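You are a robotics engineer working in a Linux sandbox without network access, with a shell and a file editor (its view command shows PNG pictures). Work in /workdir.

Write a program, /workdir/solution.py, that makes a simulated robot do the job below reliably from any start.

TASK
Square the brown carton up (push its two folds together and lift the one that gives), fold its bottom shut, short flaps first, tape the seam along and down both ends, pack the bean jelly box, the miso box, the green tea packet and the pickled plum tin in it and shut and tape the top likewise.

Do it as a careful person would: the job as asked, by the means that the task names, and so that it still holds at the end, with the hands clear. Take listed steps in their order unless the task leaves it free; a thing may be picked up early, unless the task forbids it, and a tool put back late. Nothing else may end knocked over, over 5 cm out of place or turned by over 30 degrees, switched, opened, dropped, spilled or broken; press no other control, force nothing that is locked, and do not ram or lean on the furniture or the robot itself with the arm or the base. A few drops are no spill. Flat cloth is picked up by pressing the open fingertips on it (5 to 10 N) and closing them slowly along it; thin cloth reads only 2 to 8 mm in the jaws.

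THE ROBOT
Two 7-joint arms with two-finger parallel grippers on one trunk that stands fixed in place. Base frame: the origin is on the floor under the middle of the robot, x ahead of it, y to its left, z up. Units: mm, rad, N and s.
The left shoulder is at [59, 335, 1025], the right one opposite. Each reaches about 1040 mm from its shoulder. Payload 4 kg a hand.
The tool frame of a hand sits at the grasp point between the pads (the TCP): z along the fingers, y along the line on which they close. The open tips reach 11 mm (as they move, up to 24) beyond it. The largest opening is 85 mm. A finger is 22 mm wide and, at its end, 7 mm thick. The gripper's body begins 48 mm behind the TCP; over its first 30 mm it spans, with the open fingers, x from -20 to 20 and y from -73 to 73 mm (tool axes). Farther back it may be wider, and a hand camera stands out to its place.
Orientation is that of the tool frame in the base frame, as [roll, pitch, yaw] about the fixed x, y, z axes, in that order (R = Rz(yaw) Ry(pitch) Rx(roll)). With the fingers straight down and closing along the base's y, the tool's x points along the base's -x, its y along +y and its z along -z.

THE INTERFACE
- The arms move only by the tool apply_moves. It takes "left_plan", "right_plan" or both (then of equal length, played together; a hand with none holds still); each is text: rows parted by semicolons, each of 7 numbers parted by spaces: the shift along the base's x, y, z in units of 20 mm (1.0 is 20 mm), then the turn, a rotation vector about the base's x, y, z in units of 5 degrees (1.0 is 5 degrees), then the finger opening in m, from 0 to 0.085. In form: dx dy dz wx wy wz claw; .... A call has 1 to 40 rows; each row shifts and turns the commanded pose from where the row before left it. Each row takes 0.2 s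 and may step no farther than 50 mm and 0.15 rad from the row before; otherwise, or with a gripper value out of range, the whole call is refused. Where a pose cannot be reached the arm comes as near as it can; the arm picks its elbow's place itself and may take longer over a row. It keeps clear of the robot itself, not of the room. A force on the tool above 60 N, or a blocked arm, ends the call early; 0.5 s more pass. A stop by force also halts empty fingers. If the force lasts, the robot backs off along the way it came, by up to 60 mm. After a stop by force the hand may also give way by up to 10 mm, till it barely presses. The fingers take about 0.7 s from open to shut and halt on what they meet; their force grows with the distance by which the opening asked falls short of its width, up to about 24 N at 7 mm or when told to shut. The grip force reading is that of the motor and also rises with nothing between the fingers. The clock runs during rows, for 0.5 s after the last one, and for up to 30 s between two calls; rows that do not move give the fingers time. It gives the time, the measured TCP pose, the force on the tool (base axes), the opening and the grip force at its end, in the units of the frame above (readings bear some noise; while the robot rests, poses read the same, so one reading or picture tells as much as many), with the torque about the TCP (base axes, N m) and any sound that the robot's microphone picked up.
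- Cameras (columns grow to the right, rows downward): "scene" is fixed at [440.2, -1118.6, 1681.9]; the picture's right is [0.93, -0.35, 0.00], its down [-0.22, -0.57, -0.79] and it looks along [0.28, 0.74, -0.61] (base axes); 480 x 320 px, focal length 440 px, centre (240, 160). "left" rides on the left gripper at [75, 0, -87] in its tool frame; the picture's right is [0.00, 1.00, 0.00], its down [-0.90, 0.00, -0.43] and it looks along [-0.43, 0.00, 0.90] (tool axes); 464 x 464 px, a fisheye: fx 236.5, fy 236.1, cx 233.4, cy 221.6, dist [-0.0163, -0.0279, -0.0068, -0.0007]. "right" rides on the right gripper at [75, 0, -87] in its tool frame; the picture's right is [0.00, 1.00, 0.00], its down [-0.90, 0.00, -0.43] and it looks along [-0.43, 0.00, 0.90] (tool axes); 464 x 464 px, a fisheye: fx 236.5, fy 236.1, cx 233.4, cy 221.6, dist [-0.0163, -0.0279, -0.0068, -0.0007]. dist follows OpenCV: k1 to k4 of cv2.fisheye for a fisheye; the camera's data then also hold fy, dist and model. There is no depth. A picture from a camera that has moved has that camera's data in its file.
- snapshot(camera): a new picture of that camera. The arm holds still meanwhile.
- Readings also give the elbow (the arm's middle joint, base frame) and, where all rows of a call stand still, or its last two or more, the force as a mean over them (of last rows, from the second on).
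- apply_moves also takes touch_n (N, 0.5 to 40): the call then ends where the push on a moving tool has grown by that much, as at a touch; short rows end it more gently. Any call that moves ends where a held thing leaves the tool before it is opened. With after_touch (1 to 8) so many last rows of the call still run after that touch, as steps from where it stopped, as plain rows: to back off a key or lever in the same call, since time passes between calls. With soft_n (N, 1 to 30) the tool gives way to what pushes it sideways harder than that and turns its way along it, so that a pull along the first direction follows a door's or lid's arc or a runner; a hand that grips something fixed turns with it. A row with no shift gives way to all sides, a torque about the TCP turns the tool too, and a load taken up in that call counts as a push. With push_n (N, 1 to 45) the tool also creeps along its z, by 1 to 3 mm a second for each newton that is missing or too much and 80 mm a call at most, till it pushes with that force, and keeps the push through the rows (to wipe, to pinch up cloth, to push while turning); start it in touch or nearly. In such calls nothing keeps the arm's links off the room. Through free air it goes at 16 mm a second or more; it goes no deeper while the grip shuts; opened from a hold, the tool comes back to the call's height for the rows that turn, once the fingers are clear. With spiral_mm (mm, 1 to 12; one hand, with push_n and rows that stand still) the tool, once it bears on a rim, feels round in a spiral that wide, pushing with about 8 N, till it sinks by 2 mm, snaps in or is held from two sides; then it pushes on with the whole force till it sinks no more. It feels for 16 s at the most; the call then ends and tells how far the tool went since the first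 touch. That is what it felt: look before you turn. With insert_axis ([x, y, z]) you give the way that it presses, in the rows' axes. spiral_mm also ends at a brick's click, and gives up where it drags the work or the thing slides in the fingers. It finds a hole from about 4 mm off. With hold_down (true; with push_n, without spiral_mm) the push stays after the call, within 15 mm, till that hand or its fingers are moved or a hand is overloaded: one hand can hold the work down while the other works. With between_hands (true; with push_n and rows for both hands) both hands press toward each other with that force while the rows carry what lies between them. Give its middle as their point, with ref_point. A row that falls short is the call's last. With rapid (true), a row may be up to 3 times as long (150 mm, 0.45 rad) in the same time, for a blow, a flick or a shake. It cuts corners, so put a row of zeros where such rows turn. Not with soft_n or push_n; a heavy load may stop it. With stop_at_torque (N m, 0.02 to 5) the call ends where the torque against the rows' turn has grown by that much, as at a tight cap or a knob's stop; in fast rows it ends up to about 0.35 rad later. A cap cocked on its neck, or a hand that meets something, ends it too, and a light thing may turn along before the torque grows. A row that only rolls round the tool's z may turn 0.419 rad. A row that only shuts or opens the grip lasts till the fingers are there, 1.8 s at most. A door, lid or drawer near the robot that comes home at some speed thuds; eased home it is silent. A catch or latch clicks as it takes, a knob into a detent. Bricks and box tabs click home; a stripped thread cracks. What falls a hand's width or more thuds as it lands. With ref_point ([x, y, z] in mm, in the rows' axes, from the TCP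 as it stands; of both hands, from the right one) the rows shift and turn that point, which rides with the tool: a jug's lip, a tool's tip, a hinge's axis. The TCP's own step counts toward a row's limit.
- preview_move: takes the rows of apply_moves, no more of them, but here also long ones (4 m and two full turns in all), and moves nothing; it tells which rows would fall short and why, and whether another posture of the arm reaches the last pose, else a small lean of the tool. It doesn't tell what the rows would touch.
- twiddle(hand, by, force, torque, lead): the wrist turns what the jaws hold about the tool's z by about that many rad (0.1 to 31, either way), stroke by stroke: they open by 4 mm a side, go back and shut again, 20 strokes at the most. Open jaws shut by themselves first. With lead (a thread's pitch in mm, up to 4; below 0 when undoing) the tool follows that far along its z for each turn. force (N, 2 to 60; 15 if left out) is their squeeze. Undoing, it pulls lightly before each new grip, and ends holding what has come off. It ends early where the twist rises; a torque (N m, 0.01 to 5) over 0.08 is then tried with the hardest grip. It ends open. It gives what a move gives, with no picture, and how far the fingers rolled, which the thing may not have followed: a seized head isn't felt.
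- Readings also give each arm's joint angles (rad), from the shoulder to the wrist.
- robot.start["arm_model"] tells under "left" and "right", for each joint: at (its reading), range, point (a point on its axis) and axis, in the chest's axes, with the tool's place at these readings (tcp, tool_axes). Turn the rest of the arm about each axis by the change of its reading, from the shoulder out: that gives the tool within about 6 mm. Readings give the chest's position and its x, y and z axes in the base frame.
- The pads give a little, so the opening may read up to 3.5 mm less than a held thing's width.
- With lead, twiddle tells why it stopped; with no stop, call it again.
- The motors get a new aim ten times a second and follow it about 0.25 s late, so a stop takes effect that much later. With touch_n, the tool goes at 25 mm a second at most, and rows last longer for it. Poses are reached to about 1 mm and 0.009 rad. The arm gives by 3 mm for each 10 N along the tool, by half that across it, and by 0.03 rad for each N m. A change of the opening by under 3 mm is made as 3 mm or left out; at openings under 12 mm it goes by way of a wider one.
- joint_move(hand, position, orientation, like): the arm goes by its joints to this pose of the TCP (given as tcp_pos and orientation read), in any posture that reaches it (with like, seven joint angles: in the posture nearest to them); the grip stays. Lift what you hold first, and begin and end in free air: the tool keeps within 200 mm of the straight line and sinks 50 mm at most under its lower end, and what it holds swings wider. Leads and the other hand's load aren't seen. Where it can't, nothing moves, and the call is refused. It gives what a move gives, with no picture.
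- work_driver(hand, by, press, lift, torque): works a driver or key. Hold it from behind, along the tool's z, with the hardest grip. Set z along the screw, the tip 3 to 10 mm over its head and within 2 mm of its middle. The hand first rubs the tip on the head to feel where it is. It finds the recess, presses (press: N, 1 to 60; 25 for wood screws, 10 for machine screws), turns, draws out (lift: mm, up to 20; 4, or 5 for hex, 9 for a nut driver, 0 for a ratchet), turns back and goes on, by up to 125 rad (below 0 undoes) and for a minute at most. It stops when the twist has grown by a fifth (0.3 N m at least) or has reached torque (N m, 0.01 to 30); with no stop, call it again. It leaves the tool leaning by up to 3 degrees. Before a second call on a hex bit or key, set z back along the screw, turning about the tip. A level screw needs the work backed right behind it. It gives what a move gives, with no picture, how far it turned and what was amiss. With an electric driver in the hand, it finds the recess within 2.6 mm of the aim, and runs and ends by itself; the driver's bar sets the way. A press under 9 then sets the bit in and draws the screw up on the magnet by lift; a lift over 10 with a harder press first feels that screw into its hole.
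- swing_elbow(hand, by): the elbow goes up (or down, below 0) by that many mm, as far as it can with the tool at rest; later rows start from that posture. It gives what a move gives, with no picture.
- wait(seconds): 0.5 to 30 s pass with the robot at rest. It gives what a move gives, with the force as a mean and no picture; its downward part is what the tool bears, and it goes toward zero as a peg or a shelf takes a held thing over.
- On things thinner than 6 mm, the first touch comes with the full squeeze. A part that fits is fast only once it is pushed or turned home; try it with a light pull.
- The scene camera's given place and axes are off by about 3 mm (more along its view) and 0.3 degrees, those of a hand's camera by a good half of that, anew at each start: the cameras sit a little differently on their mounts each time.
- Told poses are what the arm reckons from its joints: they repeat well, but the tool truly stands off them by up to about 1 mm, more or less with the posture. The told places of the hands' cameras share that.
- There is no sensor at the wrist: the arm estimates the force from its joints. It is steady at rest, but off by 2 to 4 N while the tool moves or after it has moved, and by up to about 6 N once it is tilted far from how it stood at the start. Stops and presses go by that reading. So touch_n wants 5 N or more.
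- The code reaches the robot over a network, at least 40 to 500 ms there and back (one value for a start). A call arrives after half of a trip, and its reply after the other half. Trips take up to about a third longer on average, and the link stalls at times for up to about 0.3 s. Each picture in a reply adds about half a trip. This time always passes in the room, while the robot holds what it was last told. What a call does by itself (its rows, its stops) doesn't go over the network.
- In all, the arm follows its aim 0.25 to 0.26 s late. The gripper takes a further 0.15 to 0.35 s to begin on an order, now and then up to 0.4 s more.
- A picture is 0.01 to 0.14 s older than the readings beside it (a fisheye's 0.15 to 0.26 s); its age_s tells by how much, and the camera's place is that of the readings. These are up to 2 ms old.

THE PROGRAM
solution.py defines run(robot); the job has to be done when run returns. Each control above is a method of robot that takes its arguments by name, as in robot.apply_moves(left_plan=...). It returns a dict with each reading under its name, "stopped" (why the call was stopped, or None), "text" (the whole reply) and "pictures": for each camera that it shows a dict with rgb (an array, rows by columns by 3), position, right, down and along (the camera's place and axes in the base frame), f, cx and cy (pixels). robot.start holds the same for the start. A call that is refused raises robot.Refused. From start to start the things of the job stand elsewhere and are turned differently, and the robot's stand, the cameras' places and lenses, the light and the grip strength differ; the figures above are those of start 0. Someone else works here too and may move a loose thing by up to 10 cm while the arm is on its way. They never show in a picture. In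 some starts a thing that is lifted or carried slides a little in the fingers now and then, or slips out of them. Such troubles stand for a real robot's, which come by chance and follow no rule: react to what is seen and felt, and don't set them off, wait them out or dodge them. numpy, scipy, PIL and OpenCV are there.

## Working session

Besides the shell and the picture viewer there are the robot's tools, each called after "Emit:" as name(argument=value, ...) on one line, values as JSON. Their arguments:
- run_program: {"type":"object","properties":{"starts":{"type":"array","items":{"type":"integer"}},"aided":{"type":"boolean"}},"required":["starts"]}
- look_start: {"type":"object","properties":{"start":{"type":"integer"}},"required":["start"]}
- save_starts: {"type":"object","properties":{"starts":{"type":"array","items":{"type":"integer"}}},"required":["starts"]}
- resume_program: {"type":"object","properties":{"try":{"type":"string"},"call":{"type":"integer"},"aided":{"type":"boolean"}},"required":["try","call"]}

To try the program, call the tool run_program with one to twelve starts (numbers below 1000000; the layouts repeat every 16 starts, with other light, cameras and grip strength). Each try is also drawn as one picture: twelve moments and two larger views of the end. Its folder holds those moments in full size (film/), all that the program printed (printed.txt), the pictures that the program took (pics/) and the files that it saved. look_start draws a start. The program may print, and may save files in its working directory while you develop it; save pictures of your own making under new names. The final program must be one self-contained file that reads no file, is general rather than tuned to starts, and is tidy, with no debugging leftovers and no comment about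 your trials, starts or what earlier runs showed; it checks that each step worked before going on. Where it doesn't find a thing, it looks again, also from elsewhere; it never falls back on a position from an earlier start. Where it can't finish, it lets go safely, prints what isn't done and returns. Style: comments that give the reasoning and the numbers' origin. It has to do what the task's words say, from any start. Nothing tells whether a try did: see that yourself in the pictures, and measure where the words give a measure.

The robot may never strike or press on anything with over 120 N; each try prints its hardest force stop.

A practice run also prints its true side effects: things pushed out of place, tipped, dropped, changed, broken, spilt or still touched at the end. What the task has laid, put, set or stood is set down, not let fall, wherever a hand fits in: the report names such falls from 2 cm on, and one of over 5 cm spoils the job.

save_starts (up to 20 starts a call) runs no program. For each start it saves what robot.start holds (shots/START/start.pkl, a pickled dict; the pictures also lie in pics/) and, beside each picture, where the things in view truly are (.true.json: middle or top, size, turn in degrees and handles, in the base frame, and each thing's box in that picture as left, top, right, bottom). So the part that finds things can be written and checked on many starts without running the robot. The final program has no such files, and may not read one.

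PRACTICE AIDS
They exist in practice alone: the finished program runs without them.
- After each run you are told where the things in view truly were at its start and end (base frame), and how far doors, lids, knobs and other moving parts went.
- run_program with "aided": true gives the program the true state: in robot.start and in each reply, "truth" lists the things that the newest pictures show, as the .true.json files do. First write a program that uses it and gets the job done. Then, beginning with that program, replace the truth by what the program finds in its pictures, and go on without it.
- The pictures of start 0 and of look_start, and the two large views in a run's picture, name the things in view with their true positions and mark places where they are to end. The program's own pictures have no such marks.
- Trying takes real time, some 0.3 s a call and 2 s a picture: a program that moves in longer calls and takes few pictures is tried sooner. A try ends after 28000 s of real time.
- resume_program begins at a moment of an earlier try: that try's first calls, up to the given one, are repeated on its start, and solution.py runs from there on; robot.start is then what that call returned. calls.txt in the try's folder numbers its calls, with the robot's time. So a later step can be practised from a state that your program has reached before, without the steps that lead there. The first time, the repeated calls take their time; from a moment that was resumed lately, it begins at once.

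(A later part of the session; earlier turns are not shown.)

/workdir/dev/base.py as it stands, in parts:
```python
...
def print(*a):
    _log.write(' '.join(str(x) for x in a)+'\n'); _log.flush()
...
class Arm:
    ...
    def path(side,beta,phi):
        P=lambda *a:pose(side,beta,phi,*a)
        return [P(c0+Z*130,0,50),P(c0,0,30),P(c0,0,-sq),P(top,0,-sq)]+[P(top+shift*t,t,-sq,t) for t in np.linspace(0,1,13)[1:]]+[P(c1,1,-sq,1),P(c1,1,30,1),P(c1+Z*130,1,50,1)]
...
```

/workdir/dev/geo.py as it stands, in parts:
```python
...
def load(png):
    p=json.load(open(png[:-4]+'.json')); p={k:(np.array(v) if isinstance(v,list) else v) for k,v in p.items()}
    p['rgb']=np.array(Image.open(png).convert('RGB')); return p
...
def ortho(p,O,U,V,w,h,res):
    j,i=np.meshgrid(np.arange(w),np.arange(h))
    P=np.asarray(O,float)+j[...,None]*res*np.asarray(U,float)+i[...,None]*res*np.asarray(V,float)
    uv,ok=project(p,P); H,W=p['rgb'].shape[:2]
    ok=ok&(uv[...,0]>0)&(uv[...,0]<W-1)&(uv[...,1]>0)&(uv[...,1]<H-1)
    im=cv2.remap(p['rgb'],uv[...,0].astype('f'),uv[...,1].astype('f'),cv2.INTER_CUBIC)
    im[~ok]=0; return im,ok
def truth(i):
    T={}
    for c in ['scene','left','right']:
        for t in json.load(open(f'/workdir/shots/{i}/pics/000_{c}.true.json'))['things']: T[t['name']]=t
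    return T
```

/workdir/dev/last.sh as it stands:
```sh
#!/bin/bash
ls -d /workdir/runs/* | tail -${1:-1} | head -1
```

```bash
cd /workdir; cat dev/base.py
```

```text
import numpy as np, cv2, json, time, pickle, re
_rec=[]
from scipy.spatial.transform import Rotation as Rot
np.set_printoptions(precision=1, suppress=True, linewidth=200)
def A(*a): return np.array(a, float)
def unit(v): v=np.asarray(v,float); return v/np.linalg.norm(v)
def frame(z, y):
    z=unit(z); y=unit(np.asarray(y,float)-z*np.dot(y,z)); return np.column_stack([np.cross(y,z),y,z])
def framex(z, x):
    z=unit(z); x=unit(np.asarray(x,float)-z*np.dot(x,z)); return np.column_stack([x,np.cross(z,x),z])
def rot(axis,deg): return Rot.from_rotvec(unit(axis)*np.radians(deg)).as_matrix()
X,Y,Z=np.eye(3)
DOWN=frame([0,0,-1],[0,1,0])
HANDS=('left','right')
class Bot:
    def __init__(s, robot):
        s.r=robot; s.last=robot.start; s.T={}; s.gun=False
        s.grip={h:min(85,max(0,robot.start[h+'_finger_gap'])) for h in HANDS}
        for h in HANDS:
            if s.grip[h]<2 or robot.start[h+'_finger_force']>10: s.grip[h]=0
        s.cmd={h:(s.pos(h),s.R(h)) for h in HANDS}
    def pos(s,h): return np.array(s.last[h+'_tcp_pos'],float)
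    def R(s,h): return Rot.from_euler('xyz',s.last[h+'_orientation']).as_matrix()
    def F(s,h): return np.array(s.last[h+'_force'],float)
    def go(s,left=None,right=None,step=40,ang=.13,quiet=False,resume=True,**kw):
        "each hand: list of (p,R,g) way points, same length"
        W={h:(w if isinstance(w,list) else [w]) for h,w in(('left',left),('right',right)) if w is not None}
        cur={h:s.cmd[h] for h in W}; poses={h:[] for h in W}
        for k in range(max(len(w) for w in W.values())):
            seg={};n=1
            for h,w in W.items():
                p,R,g=(tuple(w[min(k,len(w)-1)])+(None,None))[:3]
                p=cur[h][0] if p is None else np.asarray(p,float); R=cur[h][1] if R is None else R
                if g is not None: s.grip[h]=g
                rv=Rot.from_matrix(R@cur[h][1].T).as_rotvec(); d=p-cur[h][0]
                n=max(n,int(np.ceil(np.linalg.norm(d)/step-1e-6)),int(np.ceil(np.linalg.norm(rv)/ang-1e-6)))
                seg[h]=(cur[h],d,rv,s.grip[h]); cur[h]=(p,R)
            for h,(c,d,rv,g) in seg.items():
                poses[h]+=[(c[0]+d*t/n,Rot.from_rotvec(rv*t/n).as_matrix()@c[1],g) for t in range(1,n+1)]
        N=len(next(iter(poses.values()))); i=0
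        while i<N:
            plan={}
            for h in W:
                c=s.cmd[h]; rows=[]
                for p,R,g in poses[h][i:i+40]:
                    rv=Rot.from_matrix(R@c[1].T).as_rotvec(); d=p-c[0]
                    if np.linalg.norm(rv)>.149: rv*=.149/np.linalg.norm(rv)
                    if np.linalg.norm(d)>49.5: d*=49.5/np.linalg.norm(d)
                    rows.append(' '.join('%.5f'%v for v in (*d/20,*np.degrees(rv)/5,g/1000))); c=(c[0]+d,Rot.from_rotvec(rv).as_matrix()@c[1])
                plan[h+'_plan']=';'.join(rows); s.cmd[h]=c
            s.last=s.r.apply_moves(**plan,**kw); st=s.last['stopped']
            _rec.append((dict(plan),{k:v for k,v in s.last.items() if k.startswith(('left','right'))})); pickle.dump(_rec,open('rec.pkl','wb'))
            short='out of reach' in s.last['text'] or 'fell short' in s.last['text']
            if st or short or any(k in kw for k in('push_n','soft_n')):
                for h in W: s.cmd[h]=(s.pos(h),s.R(h))
            if st and 'left the tool' in s.last['text'] and resume:
                m=re.search(r'row (\d+)',s.last['text'][s.last['text'].index('stopped in'):]); print('     (resume after row',m.group(1),')'); i+=int(m.group(1)); i=min(i,N-1); continue
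            if st or short: break
            i+=40
        for h in W:
            if not quiet: print('%5.1f'%s.last['clock'],h[0].upper(),cur[h][0],'err',s.pos(h)-cur[h][0],'%.1fdeg'%np.degrees(Rot.from_matrix(s.R(h)@cur[h][1].T).magnitude()),'F',s.F(h),'gap',s.last[h+'_finger_gap'],s.last[h+'_finger_force'],'el',np.array(s.last[h+'_elbow']).astype(int),s.extra()[:150])
        return s.last
    def swing(s,h,by):
        s.last=s.r.swing_elbow(hand=h,by=by); print('swing',h,by,s.last[h+'_elbow'],s.extra()[:150])
    def extra(s):
        known=('clock','left_','right_','chest','left joints','right joints','stops so far')
        return ' | '.join(l.split('; the commanded')[0] for l in s.last['text'].split('\n') if not l.startswith(known))
    def snap(s,cam='scene'):
        r=s.r.snapshot(camera=cam)
        for t in r.get('truth',[]): s.T[t['name']]=t
        s.cur={t['name']:t for t in r.get('truth',[])}
        return r['pictures'][cam]
    def show(s,tag='',cam=None):
        if cam: s.snap(cam); T=s.cur
        else: T={t['name']:t for t in s.last.get('truth',[])}
        o=[]
        for n,t in T.items():
            if 'now' in t and (n.endswith('left wall') or ('flap' in n and abs(t['now'])>0.5)): o.append('%s=%g'%(''.join(w[:2] for w in n.split()[2:]),t['now']))
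            elif n=='brown carton' or (n=='red tape gun' and s.gun): o.append('%s %s yaw %g tilt %g'%(n.split()[-1],t['centre'],t['yaw'],t['tilt']))
        print('   ##',tag,' '.join(o))
    def wait(s,t):
        s.last=s.r.wait(seconds=t); return s.last
_log=open('log.txt','w')
def print(*a):
    _log.write(' '.join(str(x) for x in a)+'\n'); _log.flush()
def carton_frame(T):
    t=T['brown carton left wall']; v=-unit(t['axis']); u=np.cross(Z,v)   # v: bottom->top flaps, u: to the left
    piv=A(*t['pivot']); return piv,u,v
CAM=A(75,0,-87)
def look_pose(cam_pos,target,up):
    "tool pose whose camera at cam_pos looks at target; tool x (camera side) points roughly along up"
    a=unit(np.asarray(target,float)-cam_pos); x=unit(np.asarray(up,float)-a*np.dot(up,a))
    z=0.903*a+0.429*x; R=framex(z,x); return np.asarray(cam_pos,float)-R@CAM,R
ROLLER=A(142,-50.5,0)
def gun_grip(a,U=-60):
    "tool pose in the gun's frame"
    c,s=np.cos(np.radians(a)),np.sin(np.radians(a))
    return A(U,-18,0),frame([c,0,-s],[0,-1,0])
def gun_tool(grip,roller,s,lean):
    "tool pose for roller centre, travel direction s, handle leaning toward s by lean"
    c,sn=np.cos(np.radians(lean)),np.sin(np.radians(lean))
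    U=-Z*c-s*sn; V=-s*c+Z*sn; G=np.column_stack([U,V,np.cross(U,V)])
    return np.asarray(roller,float)+G@(grip[0]-ROLLER),G@grip[1]
def pick_gun(b,a=45,U=-60):
    t=b.T['red tape gun']; G=rot(Z,t['yaw']); O=A(*t['centre']); grip=gun_grip(a,U)
    p,R=O+G@grip[0],G@grip[1]
    b.go(right=[(A(p[0]-30,p[1],950),rot(Z,-90)@DOWN,60),(p+Z*100-R[:,2]*30,R),(p-R[:,2]*30,R)])
    b.go(right=(p,R),step=10); b.go(right=[(None,None,0)]*3); b.show('grip','right')
    b.go(right=(p+Z*30,R),step=5); b.wait(1); print(b.F('right'),b.last['right_wrist_torque']); b.show('lifted','right')
    return grip,p,R
def tip_pose(tip,z,y):
    R=frame(z,y); return np.asarray(tip,float)-R[:,2]*23.5,R
def reach(g):
    "how far the tips stand beyond the TCP at an opening g"
    return np.interp(g,[0,20,40,60,85],[23.5,23.3,22,18.5,11])
class Arm:
    "batched kinematics"
    def __init__(s,start,h):
        m=start['arm_model'][h]; C=np.array(start['chest position'],float); CR=Rot.from_matrix(np.array(start['chest axes'],float).T).as_matrix()
        s.at=np.array(m['at']); s.lo,s.hi=np.array(m['range']).T; s.P=np.array(m['point'])@CR.T+C
        s.ax=np.array(m['axis'])@CR.T; s.ax/=np.linalg.norm(s.ax,axis=1)[:,None]; s.tcp=CR@np.array(m['tcp'])+C
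        s.R0=CR@Rot.from_matrix(np.array(m['tool_axes']).T).as_matrix()
        s.K=np.array([np.cross(np.eye(3),a) for a in s.ax]); s.K2=s.K@s.K
    def fk(s,q):
        n=len(q); R=np.tile(np.eye(3),(n,1,1)); t=np.zeros((n,3)); P=np.empty((n,7,3)); Ax=np.empty((n,7,3)); d=q-s.at; sn,cs=np.sin(d),1-np.cos(d)
        for i in range(7):
            P[:,i]=R@s.P[i]+t; Ax[:,i]=R@s.ax[i]
            R=R@(np.eye(3)+sn[:,i,None,None]*s.K[i]+cs[:,i,None,None]*s.K2[i]); t=P[:,i]-R@s.P[i]
        return R@s.tcp+t,R@s.R0,P,Ax
    def step(s,q,p,R,n=2,damp=1e-4):
        for k in range(n+1):
            p1,R1,P,Ax=s.fk(q)
            e=np.concatenate([(p-p1)/1000,Rot.from_matrix(R@R1.transpose(0,2,1)).as_rotvec()*.3],1)
            if k==n: return q,np.linalg.norm(e,axis=1)*1000,p1,R1,P
            J=np.concatenate([np.cross(Ax,p1[:,None]-P)/1000,Ax*.3],2)
            dq=(J@np.linalg.solve(J.transpose(0,2,1)@J+damp*np.eye(6),e[...,None]))[...,0]
            q=q+dq*np.minimum(1,.6/(np.abs(dq).max(1,keepdims=True)+1e-9))
    def solve(s,p,R,n=160,seed=0):
        q=np.random.default_rng(seed).uniform(s.lo,s.hi,(n,7)); q[:,0]*=.6; q[:,1]=np.abs(q[:,1])
        q,e,*_=s.step(q,p,R,25,1e-3); q=(q+np.pi)%(2*np.pi)-np.pi
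        return q[(e<2)&(q>s.lo).all(1)&(q<s.hi).all(1)&(q[:,1]>0)]
    def balls(s,p,R,P):
        up=P[:,1,None]+(P[:,3]-P[:,1])[:,None]*A(.25,.5,.75,1)[:,None]; fo=P[:,3,None]+(P[:,5]-P[:,3])[:,None]*A(.25,.5,.75,1)[:,None]
        return np.concatenate([up,fo,p[:,None]+np.einsum('nij,kj->nki',R,HAND[:,:3])],1)
HAND=A((0,0,-245,48),(0,0,-190,48),(0,0,-130,42),(45,30,-152,38),(45,-30,-152,38),(75,0,-98,28),(-35,0,-100,28),(0,40,-65,32),(0,-40,-65,32))
RAD=np.r_[55,55,55,65,50,50,50,55,HAND[:,3]]
def dense(poses,step=50,ang=.2):
    out=[poses[0][:2]]
    for w in poses[1:]:
        p0,R0=out[-1]; p,R=w[:2]; rv=Rot.from_matrix(R@R0.T).as_rotvec(); n=int(max(1,np.ceil(np.linalg.norm(p-p0)/step),np.ceil(np.linalg.norm(rv)/ang)))
        out+=[(p0+(p-p0)*k/n,Rot.from_rotvec(rv*k/n).as_matrix()@R0) for k in range(1,n+1)]
    return out
WALL=[A(0,-1,0),-575.]
def margin(arm,q,e,p,R,P,other=None):
    B=arm.balls(p,R,P)
    m={'reach':20-5*e,'joint':np.minimum(q-arm.lo-A(0,0,0,.25,0,0,0),arm.hi-q).min(1)*200,'wall':(B@WALL[0]-WALL[1]-RAD).min(1),'table':(B[:,:10,2]-RAD[:10]-790).min(1),'wrist':np.abs(q[:,5])*300}
    m['reach']=np.where(e<2,200,m['reach'])
    if other is not None: m['other']=(np.linalg.norm(B[:,:,None]-other[None,None],axis=3)-RAD[:,None]-RAD).min((1,2))
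    return m
def plan(arm,poses,q0=None,other=None,only=False):
    D=dense(poses); q=arm.solve(*D[0]) if not only else np.zeros((0,7))
    if q0 is not None: q=np.vstack([q,arm.step(np.array([q0]),*D[0],12,1e-3)[0]])
    if not len(q): return -999,None,{}
    first=q; M={}
    for p,R in D:
        st=arm.step(q,p,R,3); q=st[0]
        for k,v in margin(arm,*st,other).items(): M[k]=np.minimum(M.get(k,1e9),v)
    sc=np.min(list(M.values()),0); cost=np.minimum(sc,70)-(3*np.abs(first-q0).sum(1) if q0 is not None else 0); i=cost.argmax()
    return sc[i],first[i],{k:int(v[i]) for k,v in M.items()}
def setup(b,h,poses):
    "joint move to the first pose in a posture that suits the whole path"
    if not hasattr(b,'arm'): b.arm={k:Arm(START,k) for k in HANDS}
    o=HANDS[h=='left']; pq=b.arm[o].fk(np.array([b.last[o+'_joint angles']])); other=b.arm[o].balls(*pq[:3])[0]
    sc,q,m=plan(b.arm[h],poses,np.array(b.last[h+'_joint angles']),other); print('plan',h,int(sc),np.round(q,2).tolist(),m)
    transit(b,h,q,other,poses[0][:2])
GUN=A((-130,-18,0,25),(-80,-18,0,22),(38,9,0,62),(100,-25,0,35),(140,-48,0,30))
def transit(b,h,q1,other,end):
    arm=b.arm[h]; q0=np.array(b.last[h+'_joint angles']); rng=np.random.default_rng(0)
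    held=getattr(b,'held',None) if h=='right' else None
    def clear(q):
        p,R,P,_=arm.fk(q); B=arm.balls(p,R,P); r=RAD
        if held is not None: B=np.concatenate([B,p[:,None]+np.einsum('nij,kj->nki',R,(GUN[:,:3]-held[0])@held[1])],1); r=np.r_[r,GUN[:,3]]
        B=np.concatenate([B,p[:,None]],1); r=np.r_[r,45]
        m=np.minimum((B@WALL[0]-WALL[1]-r).min(1),(B[...,2]-r-830).min(1))
        m=np.minimum(m,(np.linalg.norm(B[:,:,None]-other[None,None],axis=3)-r[:,None]-RAD).min((1,2)))
        m=np.minimum(m,(np.linalg.norm(B[:,8:]-P[:,1,None],axis=2)-r[8:]-90).min(1))
        m=np.minimum(m,(np.linalg.norm(B-A(655,-40,880),axis=2)-r-150).min(1))
        return m
    need=min(25,clear(np.array([q0,q1])).min()-3)
    def free(a,c): return clear(np.linspace(a,c,int(np.abs(c-a).max()/.06)+2)).min()>need
    path=[q0,q1]
    if not free(q0,q1):
        cand=np.clip((q0+q1)/2+rng.normal(0,1,(1500,7))*rng.uniform(.2,1,(1500,1)),arm.lo+.1,arm.hi-.1); cand=cand[clear(cand)>40]
        cand=cand[np.argsort(np.linalg.norm(cand-q0,axis=1)+np.linalg.norm(cand-q1,axis=1))]
        path=[q0,next(c for c in cand if free(q0,c) and free(c,q1)),q1]
    qs=[q for a,c in zip(path,path[1:]) for q in np.linspace(a,c,int(np.ceil(np.abs(c-a).max()/.9))+1)[1:]]
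        p,R=[x[0] for x in arm.fk(q[None])[:2]] if k<len(qs)-1 else end
        b.last=b.r.joint_move(hand=h,position=p.tolist(),orientation=Rot.from_matrix(R).as_euler('xyz').tolist(),like=q.tolist())
        b.cmd[h]=(p,R); print('  jm',b.last['clock'],b.pos(h)-p,np.round(b.last[h+'_joint angles']-q,2).tolist(),b.extra()[:200])
def pick(b,h,options):
    "best of several paths"
    if not hasattr(b,'arm'): b.arm={k:Arm(START,k) for k in HANDS}
    res=[plan(b.arm[h],o,np.array(b.last[h+'_joint angles'])) for o in options]; print('options',[int(r[0]) for r in res])
    return options[int(np.argmax([r[0] for r in res]))]
START={'arm_model': {'left': {'at': [-0.59935, 0.64019, -1.13726, 1.5029, 0.58661, 1.37183, 2.56354], 'range': [[-3.05433, 3.05433], [-2.19911, 2.19911], [-3.05433, 3.05433], [0.03491, 2.53073], [-3.05433, 3.05433], [-2.04204, 2.04204], [-3.05433, 3.05433]], 'point': [[60.0, 330.0, -128.4], [57.0, 334.4, 0.0], [157.1, 410.6, 168.7], [258.6, 476.7, 340.9], [427.5, 360.3, 303.5], [514.5, 303.4, 282.7], [514.7, 303.3, 115.3]], 'axis': [[0.0, 0.0, -1.0], [-0.5641, 0.8257, 0.0], [0.4933, 0.337, 0.802], [0.364, 0.7574, -0.5421], [0.8217, -0.5352, -0.196], [0.5459, 0.8379, 0.0008], [0.0018, -0.0002, -1.0]], 'slides': [False, False, False, False, False, False, False], 'tcp': [514.9, 303.2, -26.8], 'tool_axes': [[-1.0, -0.0006, -0.0018], [-0.0006, 1.0, -0.0002], [0.0018, -0.0002, -1.0]]}, 'right': {'at': [0.03368, 0.60266, -0.68382, 1.27915, 0.37088, 1.38457, 2.44556], 'range': [[-3.05433, 3.05433], [-2.19911, 2.19911], [-3.05433, 3.05433], [0.03491, 2.53073], [-3.05433, 3.05433], [-2.04204, 2.04204], [-3.05433, 3.05433]], 'point': [[60.0, -330.0, -128.4], [60.2, -335.4, 0.0], [179.6, -337.7, 173.3], [295.3, -328.9, 348.9], [448.9, -192.5, 312.8], [528.6, -125.6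, 293.4], [528.5, -125.0, 125.9]], 'axis': [[0.0, 0.0, 1.0], [-0.0338, 0.9994, 0.0], [-0.5666, -0.0191, -0.8238], [-0.5464, 0.7571, 0.3582], [-0.7537, -0.631, 0.184], [-0.6416, 0.767, 0.0021], [0.0004, -0.0024, 1.0]], 'slides': [False, False, False, False, False, False, False], 'tcp': [528.4, -124.7, -16.1], 'tool_axes': [[-1.0, -0.0006, 0.0004], [-0.0006, 1.0, 0.0024], [-0.0004, 0.0024, -1.0]]}}, 'chest position': [-0.0, 0.1, 1024.8], 'chest axes': [[1.0, -0.0004, 0.0], [0.0004, 1.0, 0.0], [0.0, 0.0, 1.0]]}
def cs(a): return np.cos(np.radians(a)),np.sin(np.radians(a))
def square(b,gap=36,hl=743,hr=748.6):
    piv,u,v=carton_frame(b.T); L=piv+u*150; L[2]=0; Rr=L-u*370; C=L-u*220+Z*743.2
    def pose(edge,side,lean,c):
        z=unit(-Z*cs(lean)[0]-side*u*cs(lean)[1]); R=frame(z,u)
        return edge-z*23.5+R[:,1]*side*7.3,frame(z,u*c)
    def arc(a,r=150): return C+r*(-u*cs(a)[0]+Z*cs(a)[1])
    def outer(a,r=135): return arc(a,r)+3.2*(-u*cs(a)[1]-Z*cs(a)[0])
    def cap(a,pre,c):
        h=max(a/2,35); z=u*cs(h)[0]-Z*cs(h)[1]; bis=u*cs(a/2)[0]-Z*cs(a/2)[1]; w=-u*cs(a)[0]+Z*cs(a)[1]
        mid=arc(a)+bis*((gap/2*cs(a/2)[0]-3.2)/cs(a/2)[1])
        return mid-z*reach(gap)-w*pre,frame(z,u*c),gap
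    ol=[[pose(L+u*12+Z*850,1,10,c),pose(L+Z*743,1,10,c),pose(L+Z*753,1,45,c),pose(L+u*60+Z*900,1,30,c)] for c in(1,-1)]
    orr=[[pose(Rr+Z*850,-1,15,c),pose(Rr+Z*748,-1,15,c),pose(arc(40),-1,15,c),pose(arc(45),-1,45,c)]+[cap(a,0,c) for a in(45,90,135)] for c in(1,-1)]
    l=pick(b,'left',ol); r=pick(b,'right',orr); cl=1 if l is ol[0] else -1; cr=1 if r is orr[0] else -1
    setup(b,'left',l); setup(b,'right',r)
    lp=lambda e,lean=10:pose(e,1,lean,cl); rp=lambda e,lean=15:pose(e,-1,lean,cr)
    b.go(left=(*lp(L+u*12+Z*790),0),right=(*rp(Rr-u*12+Z*790),0),step=15)
    b.go(left=lp(L+u*12+Z*hl),right=rp(Rr-u*12+Z*hr),step=10)
    b.go(left=lp(L-u*14+Z*hl),right=rp(Rr+u*14+Z*(hr+.9)),step=3)
    A_=((4,14),(6,14),(9,14),(12,14),(16,13),(20,12),(25,10),(30,8),(40,6))
    b.go(left=[lp(L-u*pre+Z*hl) for a,pre in A_],right=[rp(arc(a)+u*pre) for a,pre in A_],step=3); b.show('open','left')
    b.go(left=lp(L+Z*753,45),right=rp(outer(45,140),45),step=5,ang=.06); b.show(45)
    b.go(right=[rp(outer(a),45) for a in (55,65,75,85,90,75,60,45,35)],step=10); b.show('rest')
    p,R,g=cap(39,0,cr)
    b.go(right=[rp(outer(35)-u*50,45),(p-R[:,2]*30-u*30,R,gap),(None,),(None,),(None,),(p-u*20,R)],step=15)
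    b.go(right=[cap(a,pre,cr) for a,pre in((39,0),(50,2),(60,3),(70,4),(80,5),(90,6),(97,7))],step=8); b.show(97)
    b.go(left=[lp(L+u*30+Z*780,45),lp(L+u*100+Z*1000,20)],step=30); b.show('left away')
    b.go(right=[cap(a,5,cr) for a in (105,115,125,135,142)],step=8); b.show('over')
    b.go(right=[cap(a,3,cr) for a in (125,115,105,95,85)]+[cap(78,-8,cr)],step=8); b.show('free')
    p,R,g=cap(78,-8,cr); b.go(right=(p-R[:,2]*80,R)); b.show('clear','scene')
def turn(b,c0,u,half,z1,sense,gap=60,sq=7,shift=np.zeros(3),yaw=0):
    "quarter turn about u through c0, between both hands; ends with the axis at height z1"
    v=np.cross(u,Z); Q=lambda t:rot(u,90*sense*t)
    def pose(side,beta,phi,c,t,d,k=0):
        out=rot(u,phi)@Z; z=-(side*u*cs(beta)[0]+out*cs(beta)[1]); R=framex(z,side*u)
        Y_=rot(Z,yaw*k)@Q(t); return c+Y_@(side*u*(half+d)-z*reach(gap)+R[:,0]*11),Y_@R
    top=A(c0[0],c0[1],905); c1=A(c0[0],c0[1],z1)+shift
    def path(side,beta,phi):
        P=lambda *a:pose(side,beta,phi,*a)
        return [P(c0+Z*130,0,50),P(c0,0,30),P(c0,0,-sq),P(top,0,-sq)]+[P(top+shift*t,t,-sq,t) for t in np.linspace(0,1,13)[1:]]+[P(c1,1,-sq,1),P(c1,1,30,1),P(c1+Z*130,1,50,1)]
    W={}
    for h,side in(('left',1),('right',-1)):
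        W[h]=pick(b,h,[path(side,be,sense*ph) for be in(45,) for ph in(-75,-60,-45,-30,-15)]); setup(b,h,W[h])
    l,r=W['left'],W['right']
    b.go(left=(*l[1],gap),right=(*r[1],gap),step=25); b.go(left=l[2],right=r[2],step=5)
    b.go(left=l[3:-3],right=r[3:-3],step=15); b.show('turned','scene')
    b.go(left=l[-3],right=r[-3],step=5); b.show('down'); b.go(left=l[-2:],right=r[-2:],step=15); b.show('off','scene')
def box_frame(b):
    T=b.T; l,r=A(*T['brown carton left wall']['centre']),A(*T['brown carton right wall']['centre'])
    u=unit((l-r)*A(1,1,0)); return (l+r)/2,u,np.cross(u,Z)
def flap_pose(H,out,phi,r,lean,xs,off=0):
    "closed tip on the outer face of a flap hinged at H (inner face), folded inward by phi"
    c,s=cs(phi); pt=H+r*(Z*c-out*s)+(3.2+off)*(out*c+Z*s)
    z=-Z*cs(lean)[0]-out*cs(lean)[1]; R=framex(z,xs); n=out*c+Z*s
    inw=unit(-out-z*(z@-out)); w=abs(R[:,0]@inw)*11+abs(R[:,1]@inw)*7.3
    return pt-z*23.5-inw*w*np.clip((n@-inw)*4,-1,1),R
def long_flaps(b,c,u,v,top,g=50):
    def on(out,along,phi,r): 
        H=c+out*75+u*along; H[2]=top; k,s=cs(phi); return H+r*(Z*k-out*s)+3.2*(out*k+Z*s)
    def lp(phi,rho,cam,off=np.zeros(3),out=-v):
        R0=frame(-Z*cs(35)[0]-u*cs(35)[1],out); R=rot(np.cross(Z,out),rho)@R0
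        low=R[:,0]*-np.sign(R[2,0]); p=on(out,65,phi,50)+off-R[:,2]*reach(g)-R[:,1]*g/2-low*11
        return p,frame(R[:,2],R[:,1]*cam),g
    def rp(phi,roll,off=np.zeros(3),out=v):
        z=-Z*cs(58)[0]+u*cs(58)[1]; R=frame(z,out); low=R[:,0]*-np.sign(R[2,0]); wy,wx=(7.3,11) if roll%180==0 else (11,7.3)
        return on(out,15,phi,58)+off-z*23.5+out*wy-low*wx,R@rot(Z,roll),0
    PH=(0,15,30,45,60,75,85,90)
    l=pick(b,'left',[[lp(0,20,k,Z*90-v*20),lp(0,20,k,-v*15)]+[lp(a,20*min(1,(90-a)/30),k) for a in PH]+[lp(90,0,k,-Z*7)] for k in(1,-1)]); setup(b,'left',l)
    r=pick(b,'right',[[rp(0,k,Z*60+v*10-u*60),rp(0,k,v*15)]+[rp(min(90,a*1.1),k) for a in PH]+[rp(90,k,-Z*3)] for k in(0,90,180,270)]); setup(b,'right',r)
    b.go(left=l[1],right=r[1],step=15); b.go(left=l[2:6],right=r[2:6],step=8); b.show(45); b.go(left=l[6:],right=r[6:],step=8); b.show('shut','scene')
    p,R=r[-1][:2]; b.go(right=[(p+Z*30,R),(p+Z*100-u*150,R)]); b.wait(1); print(b.F('left')); b.show('held','scene')
def take_gun(b,a=90,U=-45):
    t=b.T['red tape gun']; G=rot(Z,t['yaw']); O=A(*t['centre']); grip=gun_grip(a,U); p,R=O+G@grip[0],G@grip[1]
    setup(b,'right',[(p+Z*180,R),(p,R)]); b.gun=True
    b.go(right=[(p+Z*40,R,55)]); b.go(right=(p,R),step=10); b.go(right=[(None,None,0)]*3); b.show('grip','right')
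    b.go(right=[(p+Z*30,R),(p+Z*220,R)],step=10); b.show('lifted','right'); return grip
def true_grip(b):
    t=b.T['red tape gun']; G=rot(Z,t['yaw'])@rot(Y,t['tilt']); return G.T@(b.pos('right')-A(*t['centre'])),G.T@b.R('right')
```

```bash
cd /workdir; cat dev/geo.py dev/mont.py dev/mk.sh dev/log.sh; ls shots/4 shots/4/pics; python3 -c "
import json
for t in json.load(open('shots/4/pics/000_scene.true.json')): print(t)
" | cut -c1-420
```

```text
import numpy as np, cv2, json, pickle, glob, os
from scipy.spatial.transform import Rotation as Rot
from PIL import Image
np.set_printoptions(precision=2, suppress=True, linewidth=200)
def load(png):
    p=json.load(open(png[:-4]+'.json')); p={k:(np.array(v) if isinstance(v,list) else v) for k,v in p.items()}
    p['rgb']=np.array(Image.open(png).convert('RGB')); return p
def project(p,P):
    Q=(np.asarray(P,float)-p['position'])@np.array([p['right'],p['down'],p['along']]).T
    x,y,z=Q[...,0],Q[...,1],Q[...,2]
    if p.get('model')=='fisheye':
        r=np.hypot(x,y)+1e-9; th=np.arctan2(r,z); k=p['dist']; t2=th*th
        d=th*(1+t2*(k[0]+t2*(k[1]+t2*(k[2]+t2*k[3]))))
        ok=th<1.12
        return np.stack([p['cx']+p['f']*d*x/r,p['cy']+p['fy']*d*y/r],-1),ok
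    zz=np.maximum(z,1e-6)
    return np.stack([p['cx']+p['f']*x/zz,p['cy']+p['f']*y/zz],-1),z>1
def ray(p,uv):
    uv=np.asarray(uv,float)
    x=(uv[...,0]-p['cx'])/p['f']; y=(uv[...,1]-p['cy'])/p.get('fy',p['f'])
    if p.get('model')=='fisheye':
        d=np.hypot(x,y)+1e-12; th=d.copy(); k=p['dist']
        for _ in range(12):
            t2=th*th; th=d/(1+t2*(k[0]+t2*(k[1]+t2*(k[2]+t2*k[3]))))
        v=np.stack([np.sin(th)*x/d,np.sin(th)*y/d,np.cos(th)],-1)
    else:
        v=np.stack([x,y,np.ones_like(x)],-1); v/=np.linalg.norm(v,axis=-1,keepdims=True)
    return v@np.array([p['right'],p['down'],p['along']])
def hit(p,uv,z):
    d=ray(p,uv); t=(z-p['position'][2])/d[...,2]; return p['position']+d*t[...,None]
def ortho(p,O,U,V,w,h,res):
    j,i=np.meshgrid(np.arange(w),np.arange(h))
    P=np.asarray(O,float)+j[...,None]*res*np.asarray(U,float)+i[...,None]*res*np.asarray(V,float)
    uv,ok=project(p,P); H,W=p['rgb'].shape[:2]
    ok=ok&(uv[...,0]>0)&(uv[...,0]<W-1)&(uv[...,1]>0)&(uv[...,1]<H-1)
    im=cv2.remap(p['rgb'],uv[...,0].astype('f'),uv[...,1].astype('f'),cv2.INTER_CUBIC)
    im[~ok]=0; return im,ok
def truth(i):
    T={}
    for c in ['scene','left','right']:
        for t in json.load(open(f'/workdir/shots/{i}/pics/000_{c}.true.json'))['things']: T[t['name']]=t
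    return T
import sys
from PIL import Image, ImageDraw
def mont(files,out,scale=2,cols=2,crop=None,rot=0):
    ims=[]
    for f in files:
        im=Image.open(f).convert('RGB')
        if crop: im=im.crop(crop)
        if rot: im=im.rotate(rot)
        im=im.resize((int(im.width*scale),int(im.height*scale)),Image.LANCZOS)
        ImageDraw.Draw(im).text((4,4),f.split('/')[-1],fill=(255,255,0)); ims.append(im)
    w=max(i.width for i in ims);h=max(i.height for i in ims)
    cols=min(cols,len(ims))
    W=Image.new('RGB',(w*cols,h*((len(ims)+cols-1)//cols)))
    for k,i in enumerate(ims): W.paste(i,((k%cols)*w,(k//cols)*h))
    W.save(out)
if __name__=='__main__':
    import argparse
    a=argparse.ArgumentParser(); a.add_argument('f',nargs='+'); a.add_argument('-o',default='/workdir/tmp/m.png'); a.add_argument('-s',type=float,default=1); a.add_argument('-c',type=int,default=3); a.add_argument('-r',type=int,default=0); a.add_argument('-k',default=None)
    a=a.parse_args(); mont(a.f,a.o,a.s,a.c,tuple(map(int,a.k.split(','))) if a.k else None,a.r)
#!/bin/bash
# usage: mk.sh  (body on stdin)
cd /workdir; cat dev/base.py > solution.py; cat >> solution.py; python3 -m py_compile solution.py
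#!/bin/bash
d=$(/workdir/dev/last.sh ${1:-1}); cat $(find $d -name log.txt | head -1) | cut -c1-${2:-220}
shots/4:
pics
start.pkl

shots/4/pics:
000_left.json
000_left.png
000_left.true.json
000_right.json
000_right.png
000_right.true.json
000_scene.json
000_scene.png
000_scene.true.json
time_s
things
```

```bash
cd /workdir; python3 dev/mont.py shots/{0,1,2,3,4,5,6,7,8,9,10,11,12,13,14,15}/pics/000_scene.png -s 1 -c 4; ls runs/024_start4 runs/024_start4/film
```

```text
runs/024_start4:
calls.txt
film
film.png
log.txt
pics
printed.txt
rec.pkl
solution.py

runs/024_start4/film:
00_98s.png
01_99s.png
02_101s.png
03_113s.png
04_116s.png
05_126s.png
06_133s.png
07_136s.png
08_140s.png
09_155s.png
10_164s.png
11_169s.png
```

View /workdir/tmp/m.png

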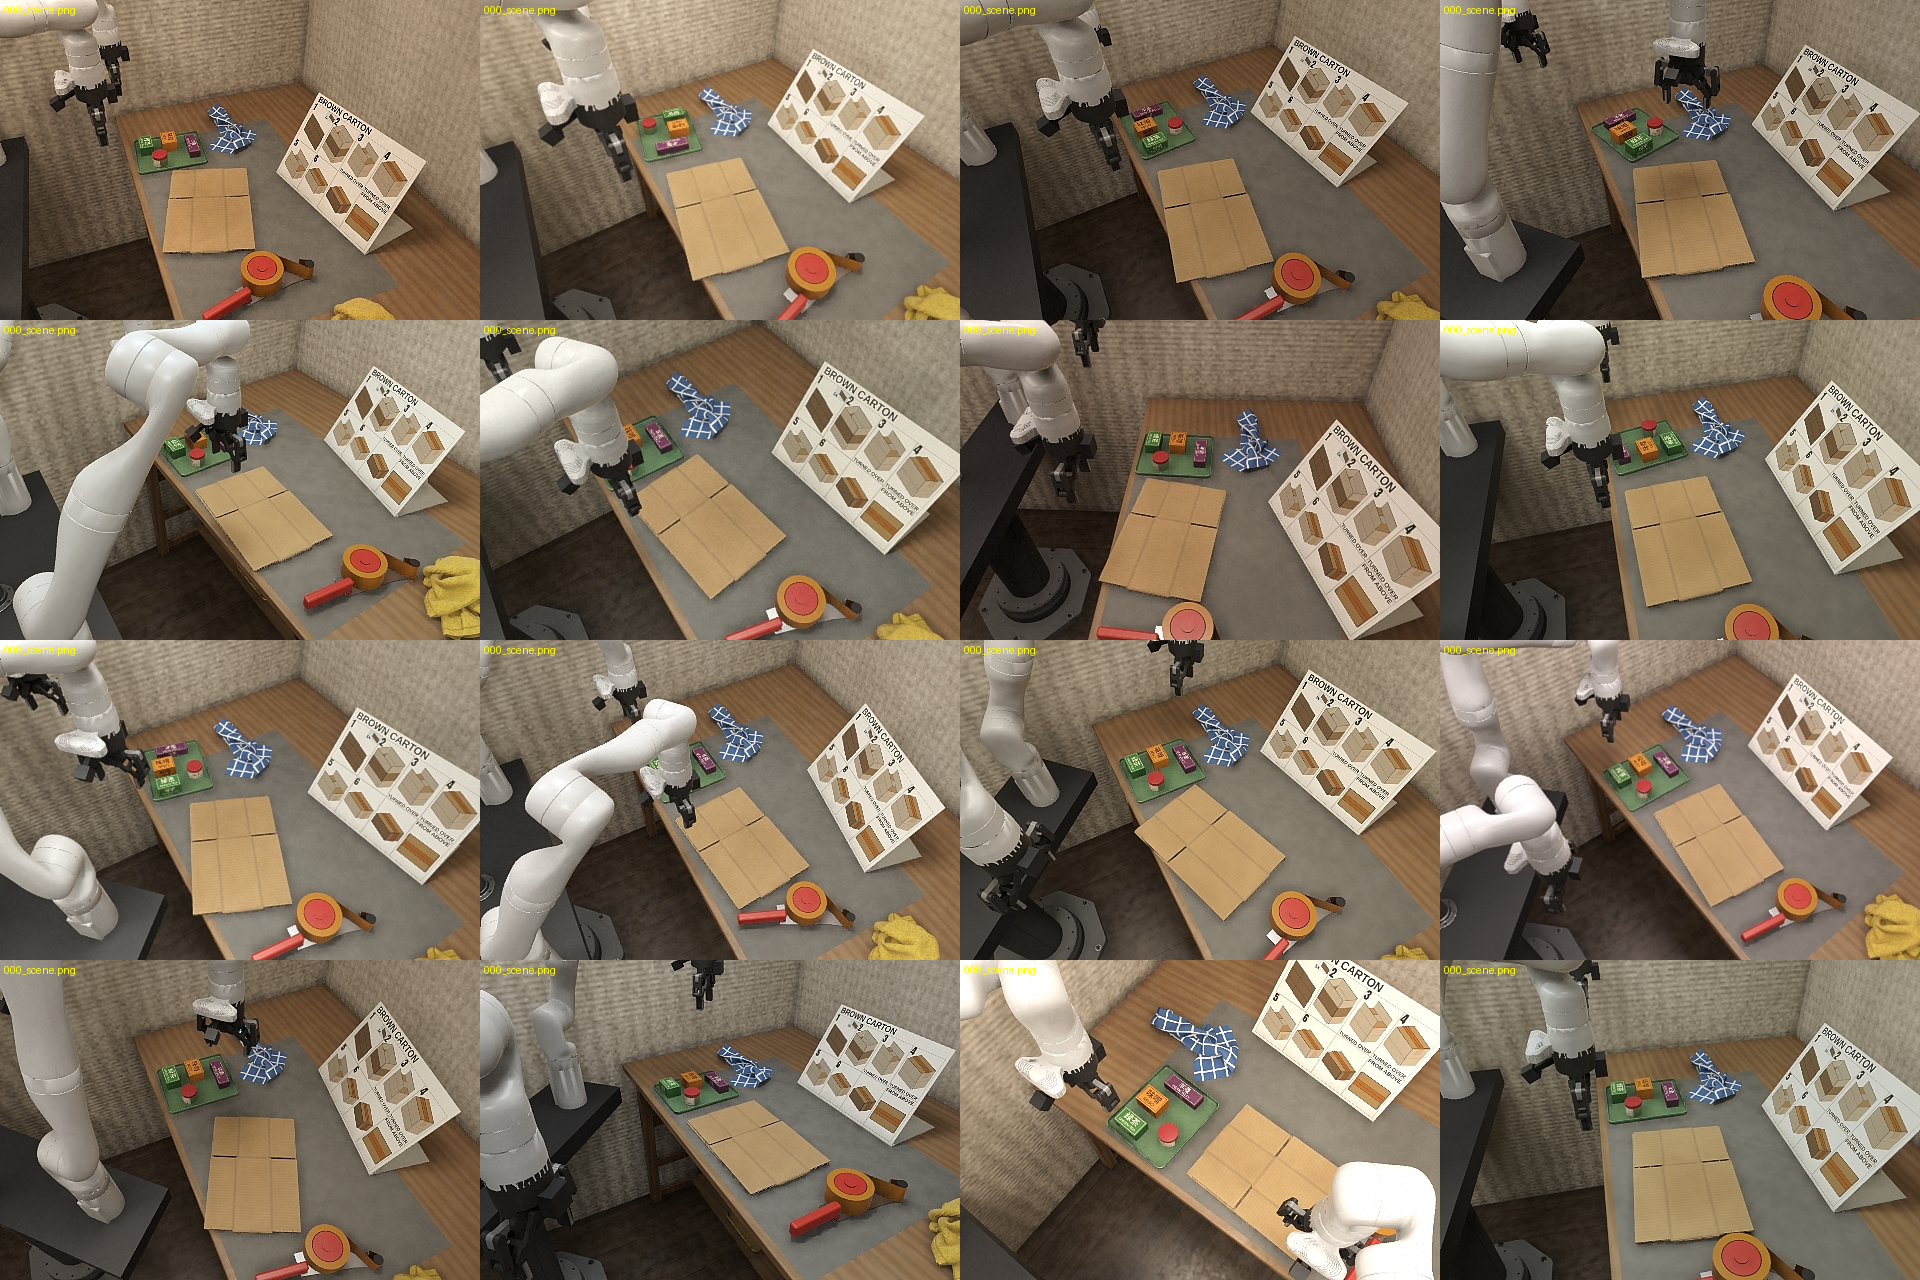

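```bash
cd /workdir; python3 -c "
import sys; sys.path.insert(0,'dev')
from geo import *
for n,t in truth(4).items(): print({k:v for k,v in t.items() if k!='box'})
" | cut -c1-330; python3 - <<'E'
import sys; sys.path.insert(0,'dev')
from geo import *
for i in range(16):
    T=truth(i); t=T['brown carton left wall']; v=-np.array(t['axis']); u=np.cross([0,0,1],v); L=np.array(t['pivot'])+u*150
    f=lambda n:('%4d %4d %4d'%(*T[n]['centre'][:2],T[n]['yaw']) if n in T else '   -    -    -')
    print('%2d'%i,'L %4d %4d v %3d'%(*L[:2],np.degrees(np.arctan2(v[1],v[0]))),'|',' | '.join(f(next((n for n in T if k in n),'')) for k in('tray','gun','jelly','miso','tea p','plum')))
E
```

```text
{'name': 'brown carton', 'centre': [657.0, -30.0, 742.0], 'size': [220.0, 101.0, 4.0], 'yaw': -94.0, 'tilt': 0, 'foot_top_z': [740.0, 743.0]}
{'name': 'bean jelly box', 'centre': [741.0, 259.0, 758.0], 'size': [110.0, 38.0, 28.0], 'yaw': -91.0, 'tilt': 0, 'foot_top_z': [744.0, 772.0]}
{'name': 'brown carton inside', 'top': [613.0, -27.0, 818.0], 'size': [208.0, 138.0], 'yaw': -94.0}
{'name': 'miso box', 'centre': [664.0, 301.0, 764.0], 'size': [70.0, 52.0, 40.0], 'yaw': -91.0, 'tilt': 0, 'foot_top_z': [744.0, 784.0]}
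{'name': 'green tea packet', 'centre': [582.0, 302.0, 762.0], 'size': [75.0, 48.0, 36.0], 'yaw': -91.0, 'tilt': 0, 'foot_top_z': [744.0, 780.0]}
{'name': 'pickled plum tin', 'centre': [618.0, 205.0, 765.0], 'size': [52.0, 52.0, 43.0], 'yaw': -91.0, 'tilt': 0, 'foot_top_z': [744.0, 787.0]}
{'name': 'brown carton back bottom flap', 'centre': [558.0, -173.0, 751.0], 'handles': [[526.0, -207.0, 751.0]], 'moves': 'turns', 'axis': [-0.07, -1.0, 0.0], 'pivot': [596.0, -176.0, 751.0], 'now': 0.0, 'shut_open': [90.0, 0.0]}
{'name': 'brown carton front bottom flap', 'centre': [569.0, -24.0, 742.0], 'handles': [[542.0, 14.0, 742.0]], 'moves': 'turns', 'axis': [0.07, 1.0, 0.0], 'pivot': [607.0, -26.0, 742.0], 'now': 0.0, 'shut_open': [90.0, 0.0]}
{'name': 'brown carton back wall', 'centre': [647.0, -180.0, 751.0], 'moves': 'turns', 'axis': [-1.0, 0.07, 0.0], 'pivot': [639.0, -289.0, 749.0], 'now': 178.0, 'shut_open': [90.0, 0.0]}
{'name': 'green tray', 'centre': [659.0, 261.0, 747.0], 'size': [200.0, 240.0, 14.0], 'yaw': -91.0, 'tilt': 0, 'foot_top_z': [740.0, 754.0]}
{'name': 'brown carton left bottom flap', 'centre': [575.0, 11.0, 748.0], 'handles': [[544.0, -11.0, 749.0]], 'moves': 'turns', 'axis': [-0.07, -1.0, 0.03], 'pivot': [613.0, 8.0, 748.0], 'now': 0.0, 'shut_open': [90.0, 0.0]}
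{'name': 'brown carton left wall', 'centre': [660.0, 5.0, 748.0], 'moves': 'turns', 'axis': [-1.0, 0.07, 0.0], 'pivot': [655.0, -70.0, 749.0], 'now': 2.0, 'shut_open': [90.0, 0.0]}
{'name': 'brown carton back top flap', 'centre': [735.0, -186.0, 751.0], 'handles': [[765.0, -188.0, 751.0]], 'moves': 'turns', 'axis': [0.07, 1.0, 0.0], 'pivot': [697.0, -183.0, 751.0], 'now': 0.0, 'shut_open': [90.0, 0.0]}
{'name': 'brown carton front top flap', 'centre': [746.0, -36.0, 742.0], 'handles': [[776.0, -38.0, 742.0]], 'moves': 'turns', 'axis': [-0.07, -1.0, 0.0], 'pivot': [708.0, -34.0, 742.0], 'now': 0.0, 'shut_open': [90.0, 0.0]}
{'name': 'brown carton left top flap', 'centre': [745.0, -1.0, 748.0], 'handles': [[774.0, -3.0, 748.0]], 'moves': 'turns', 'axis': [0.07, 1.0, -0.03], 'pivot': [706.0, 2.0, 748.0], 'now': 0.0, 'shut_open': [90.0, 0.0]}
{'name': 'red tape gun', 'centre': [705.0, -434.0, 769.0], 'size': [307.0, 125.0, 58.0], 'yaw': -8.0, 'tilt': 0, 'foot_top_z': [740.0, 798.0], 'handles': [[610.0, -439.0, 769.0]]}
 0 L  756   16 v -18 |  654  160  -95 |    -    -    - |  735  153  -95 |  661  199  -95 |  580  206  -95 |  609  107  -95
 1 L  691    1 v -13 |  653  207  168 |    -    -    - |  635  127  168 |  691  195  168 |  708  275  168 |  606  258  168
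 2 L  684  -28 v -13 |  631  184    3 |    -    -    - |  627  266    3 |  591  186    3 |  595  104    3 |  689  147    3
 3 L  508 -565 v -59 |    -    -    - |    -    -    - |  642 -309  -26 |  572 -361  -26 |  535 -435  -26 |  638 -443  -26
 4 L  665   80 v  -4 |  659  261  -91 |  705 -434   -8 |  741  259  -91 |  664  301  -91 |  582  302  -91 |  618  205  -91
 5 L  671   28 v   8 |  641  154  -91 |    -    -    - |  723  153  -91 |  646  194  -91 |  564  195  -91 |  601   98  -91
 6 L  689   13 v -10 |  646  144  -92 |  688 -453   -4 |  728  142  -92 |  651  184  -92 |  569  187  -92 |  604   90  -92
 7 L  680    5 v   0 |  645  185  100 |    -    -    - |  564  171  100 |  648  145  100 |  729  159  100 |  675  247  100
 8 L  516 -539 v -68 |  598 -329  -57 |    -    -    - |  666 -284  -57 |  579 -293  -57 |  510 -338  -57 |  594 -398  -57
 9 L  663  -27 v   5 |  649  134  -89 |  699 -475  -22 |  731  135  -89 |  652  174  -89 |  570  172  -89 |  611   77  -89
10 L  444  406 v  61 |  377  541  -46 |    -    -    - |  436  598  -46 |  352  573  -46 |  293  516  -46 |  388  473  -46
11 L  574  497 v  36 |  422  564  -47 |    -    -    - |  482  620  -47 |  397  596  -47 |  337  540  -47 |  431  496  -47
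12 L  480 -605 v -70 |  545 -373 -138 |    -    -    - |  600 -434 -138 |  578 -349 -138 |  523 -288 -138 |  477 -380 -138
13 L  547  414 v  45 |  431  502  -45 |    -    -    - |  489  560  -45 |  406  533  -45 |  348  475  -45 |  443  434  -45
14 L  689   -4 v  -2 |  655  146  -94 |  716 -436   -3 |  737  140  -94 |  662  185  -94 |  580  191  -94 |  612   92  -94
15 L  722  -24 v  -5 |  653  139  -90 |    -    -    - |  735  138  -90 |  657  179  -90 |  575  179  -90 |  613   83  -90
```

```bash
cd /workdir; python3 dev/mont.py shots/6/pics/000_scene.png -s 4 -k 300,90,480,320
```

```text
(no output)
```

View /workdir/tmp/m.png

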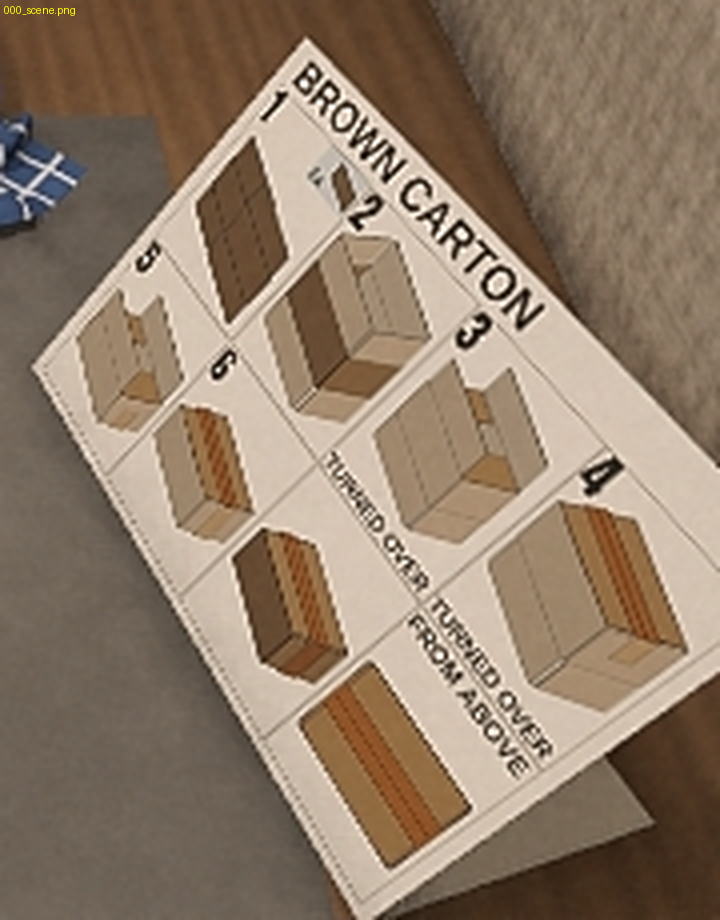

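```bash
cd /workdir
python3 - <<'E'
import sys; sys.path.insert(0,'dev')
from geo import *
ims=[]
for i in (0,9,3,12,10,13):
    T=truth(i); p=load(f'shots/{i}/pics/000_scene.png')
    im,ok=ortho(p,[1400,1100,740],[0,-1,0],[-1,0,0],560,400,4)
    for g in range(-1000,1101,200):
        cv2.line(im,(int((1100-g)/4),0),(int((1100-g)/4),6),(255,255,0),1); cv2.putText(im,str(g),(int((1100-g)/4)-12,18),0,.33,(255,255,0))
    for g in range(0,1401,200):
        cv2.line(im,(0,int((1400-g)/4)),(6,int((1400-g)/4)),(255,255,0),1); cv2.putText(im,str(g),(8,int((1400-g)/4)+4),0,.33,(255,255,0))
    for y in(335,-335): cv2.circle(im,(int((1100-y)/4),int((1400-59)/4)),12,(255,0,0),1)
    cv2.putText(im,str(i),(520,390),0,.6,(255,255,255)); ims.append(im)
Image.fromarray(np.vstack([np.hstack(ims[k:k+2]) for k in(0,2,4)])).save('tmp/m.png')
E
```

```text
(no output)
```

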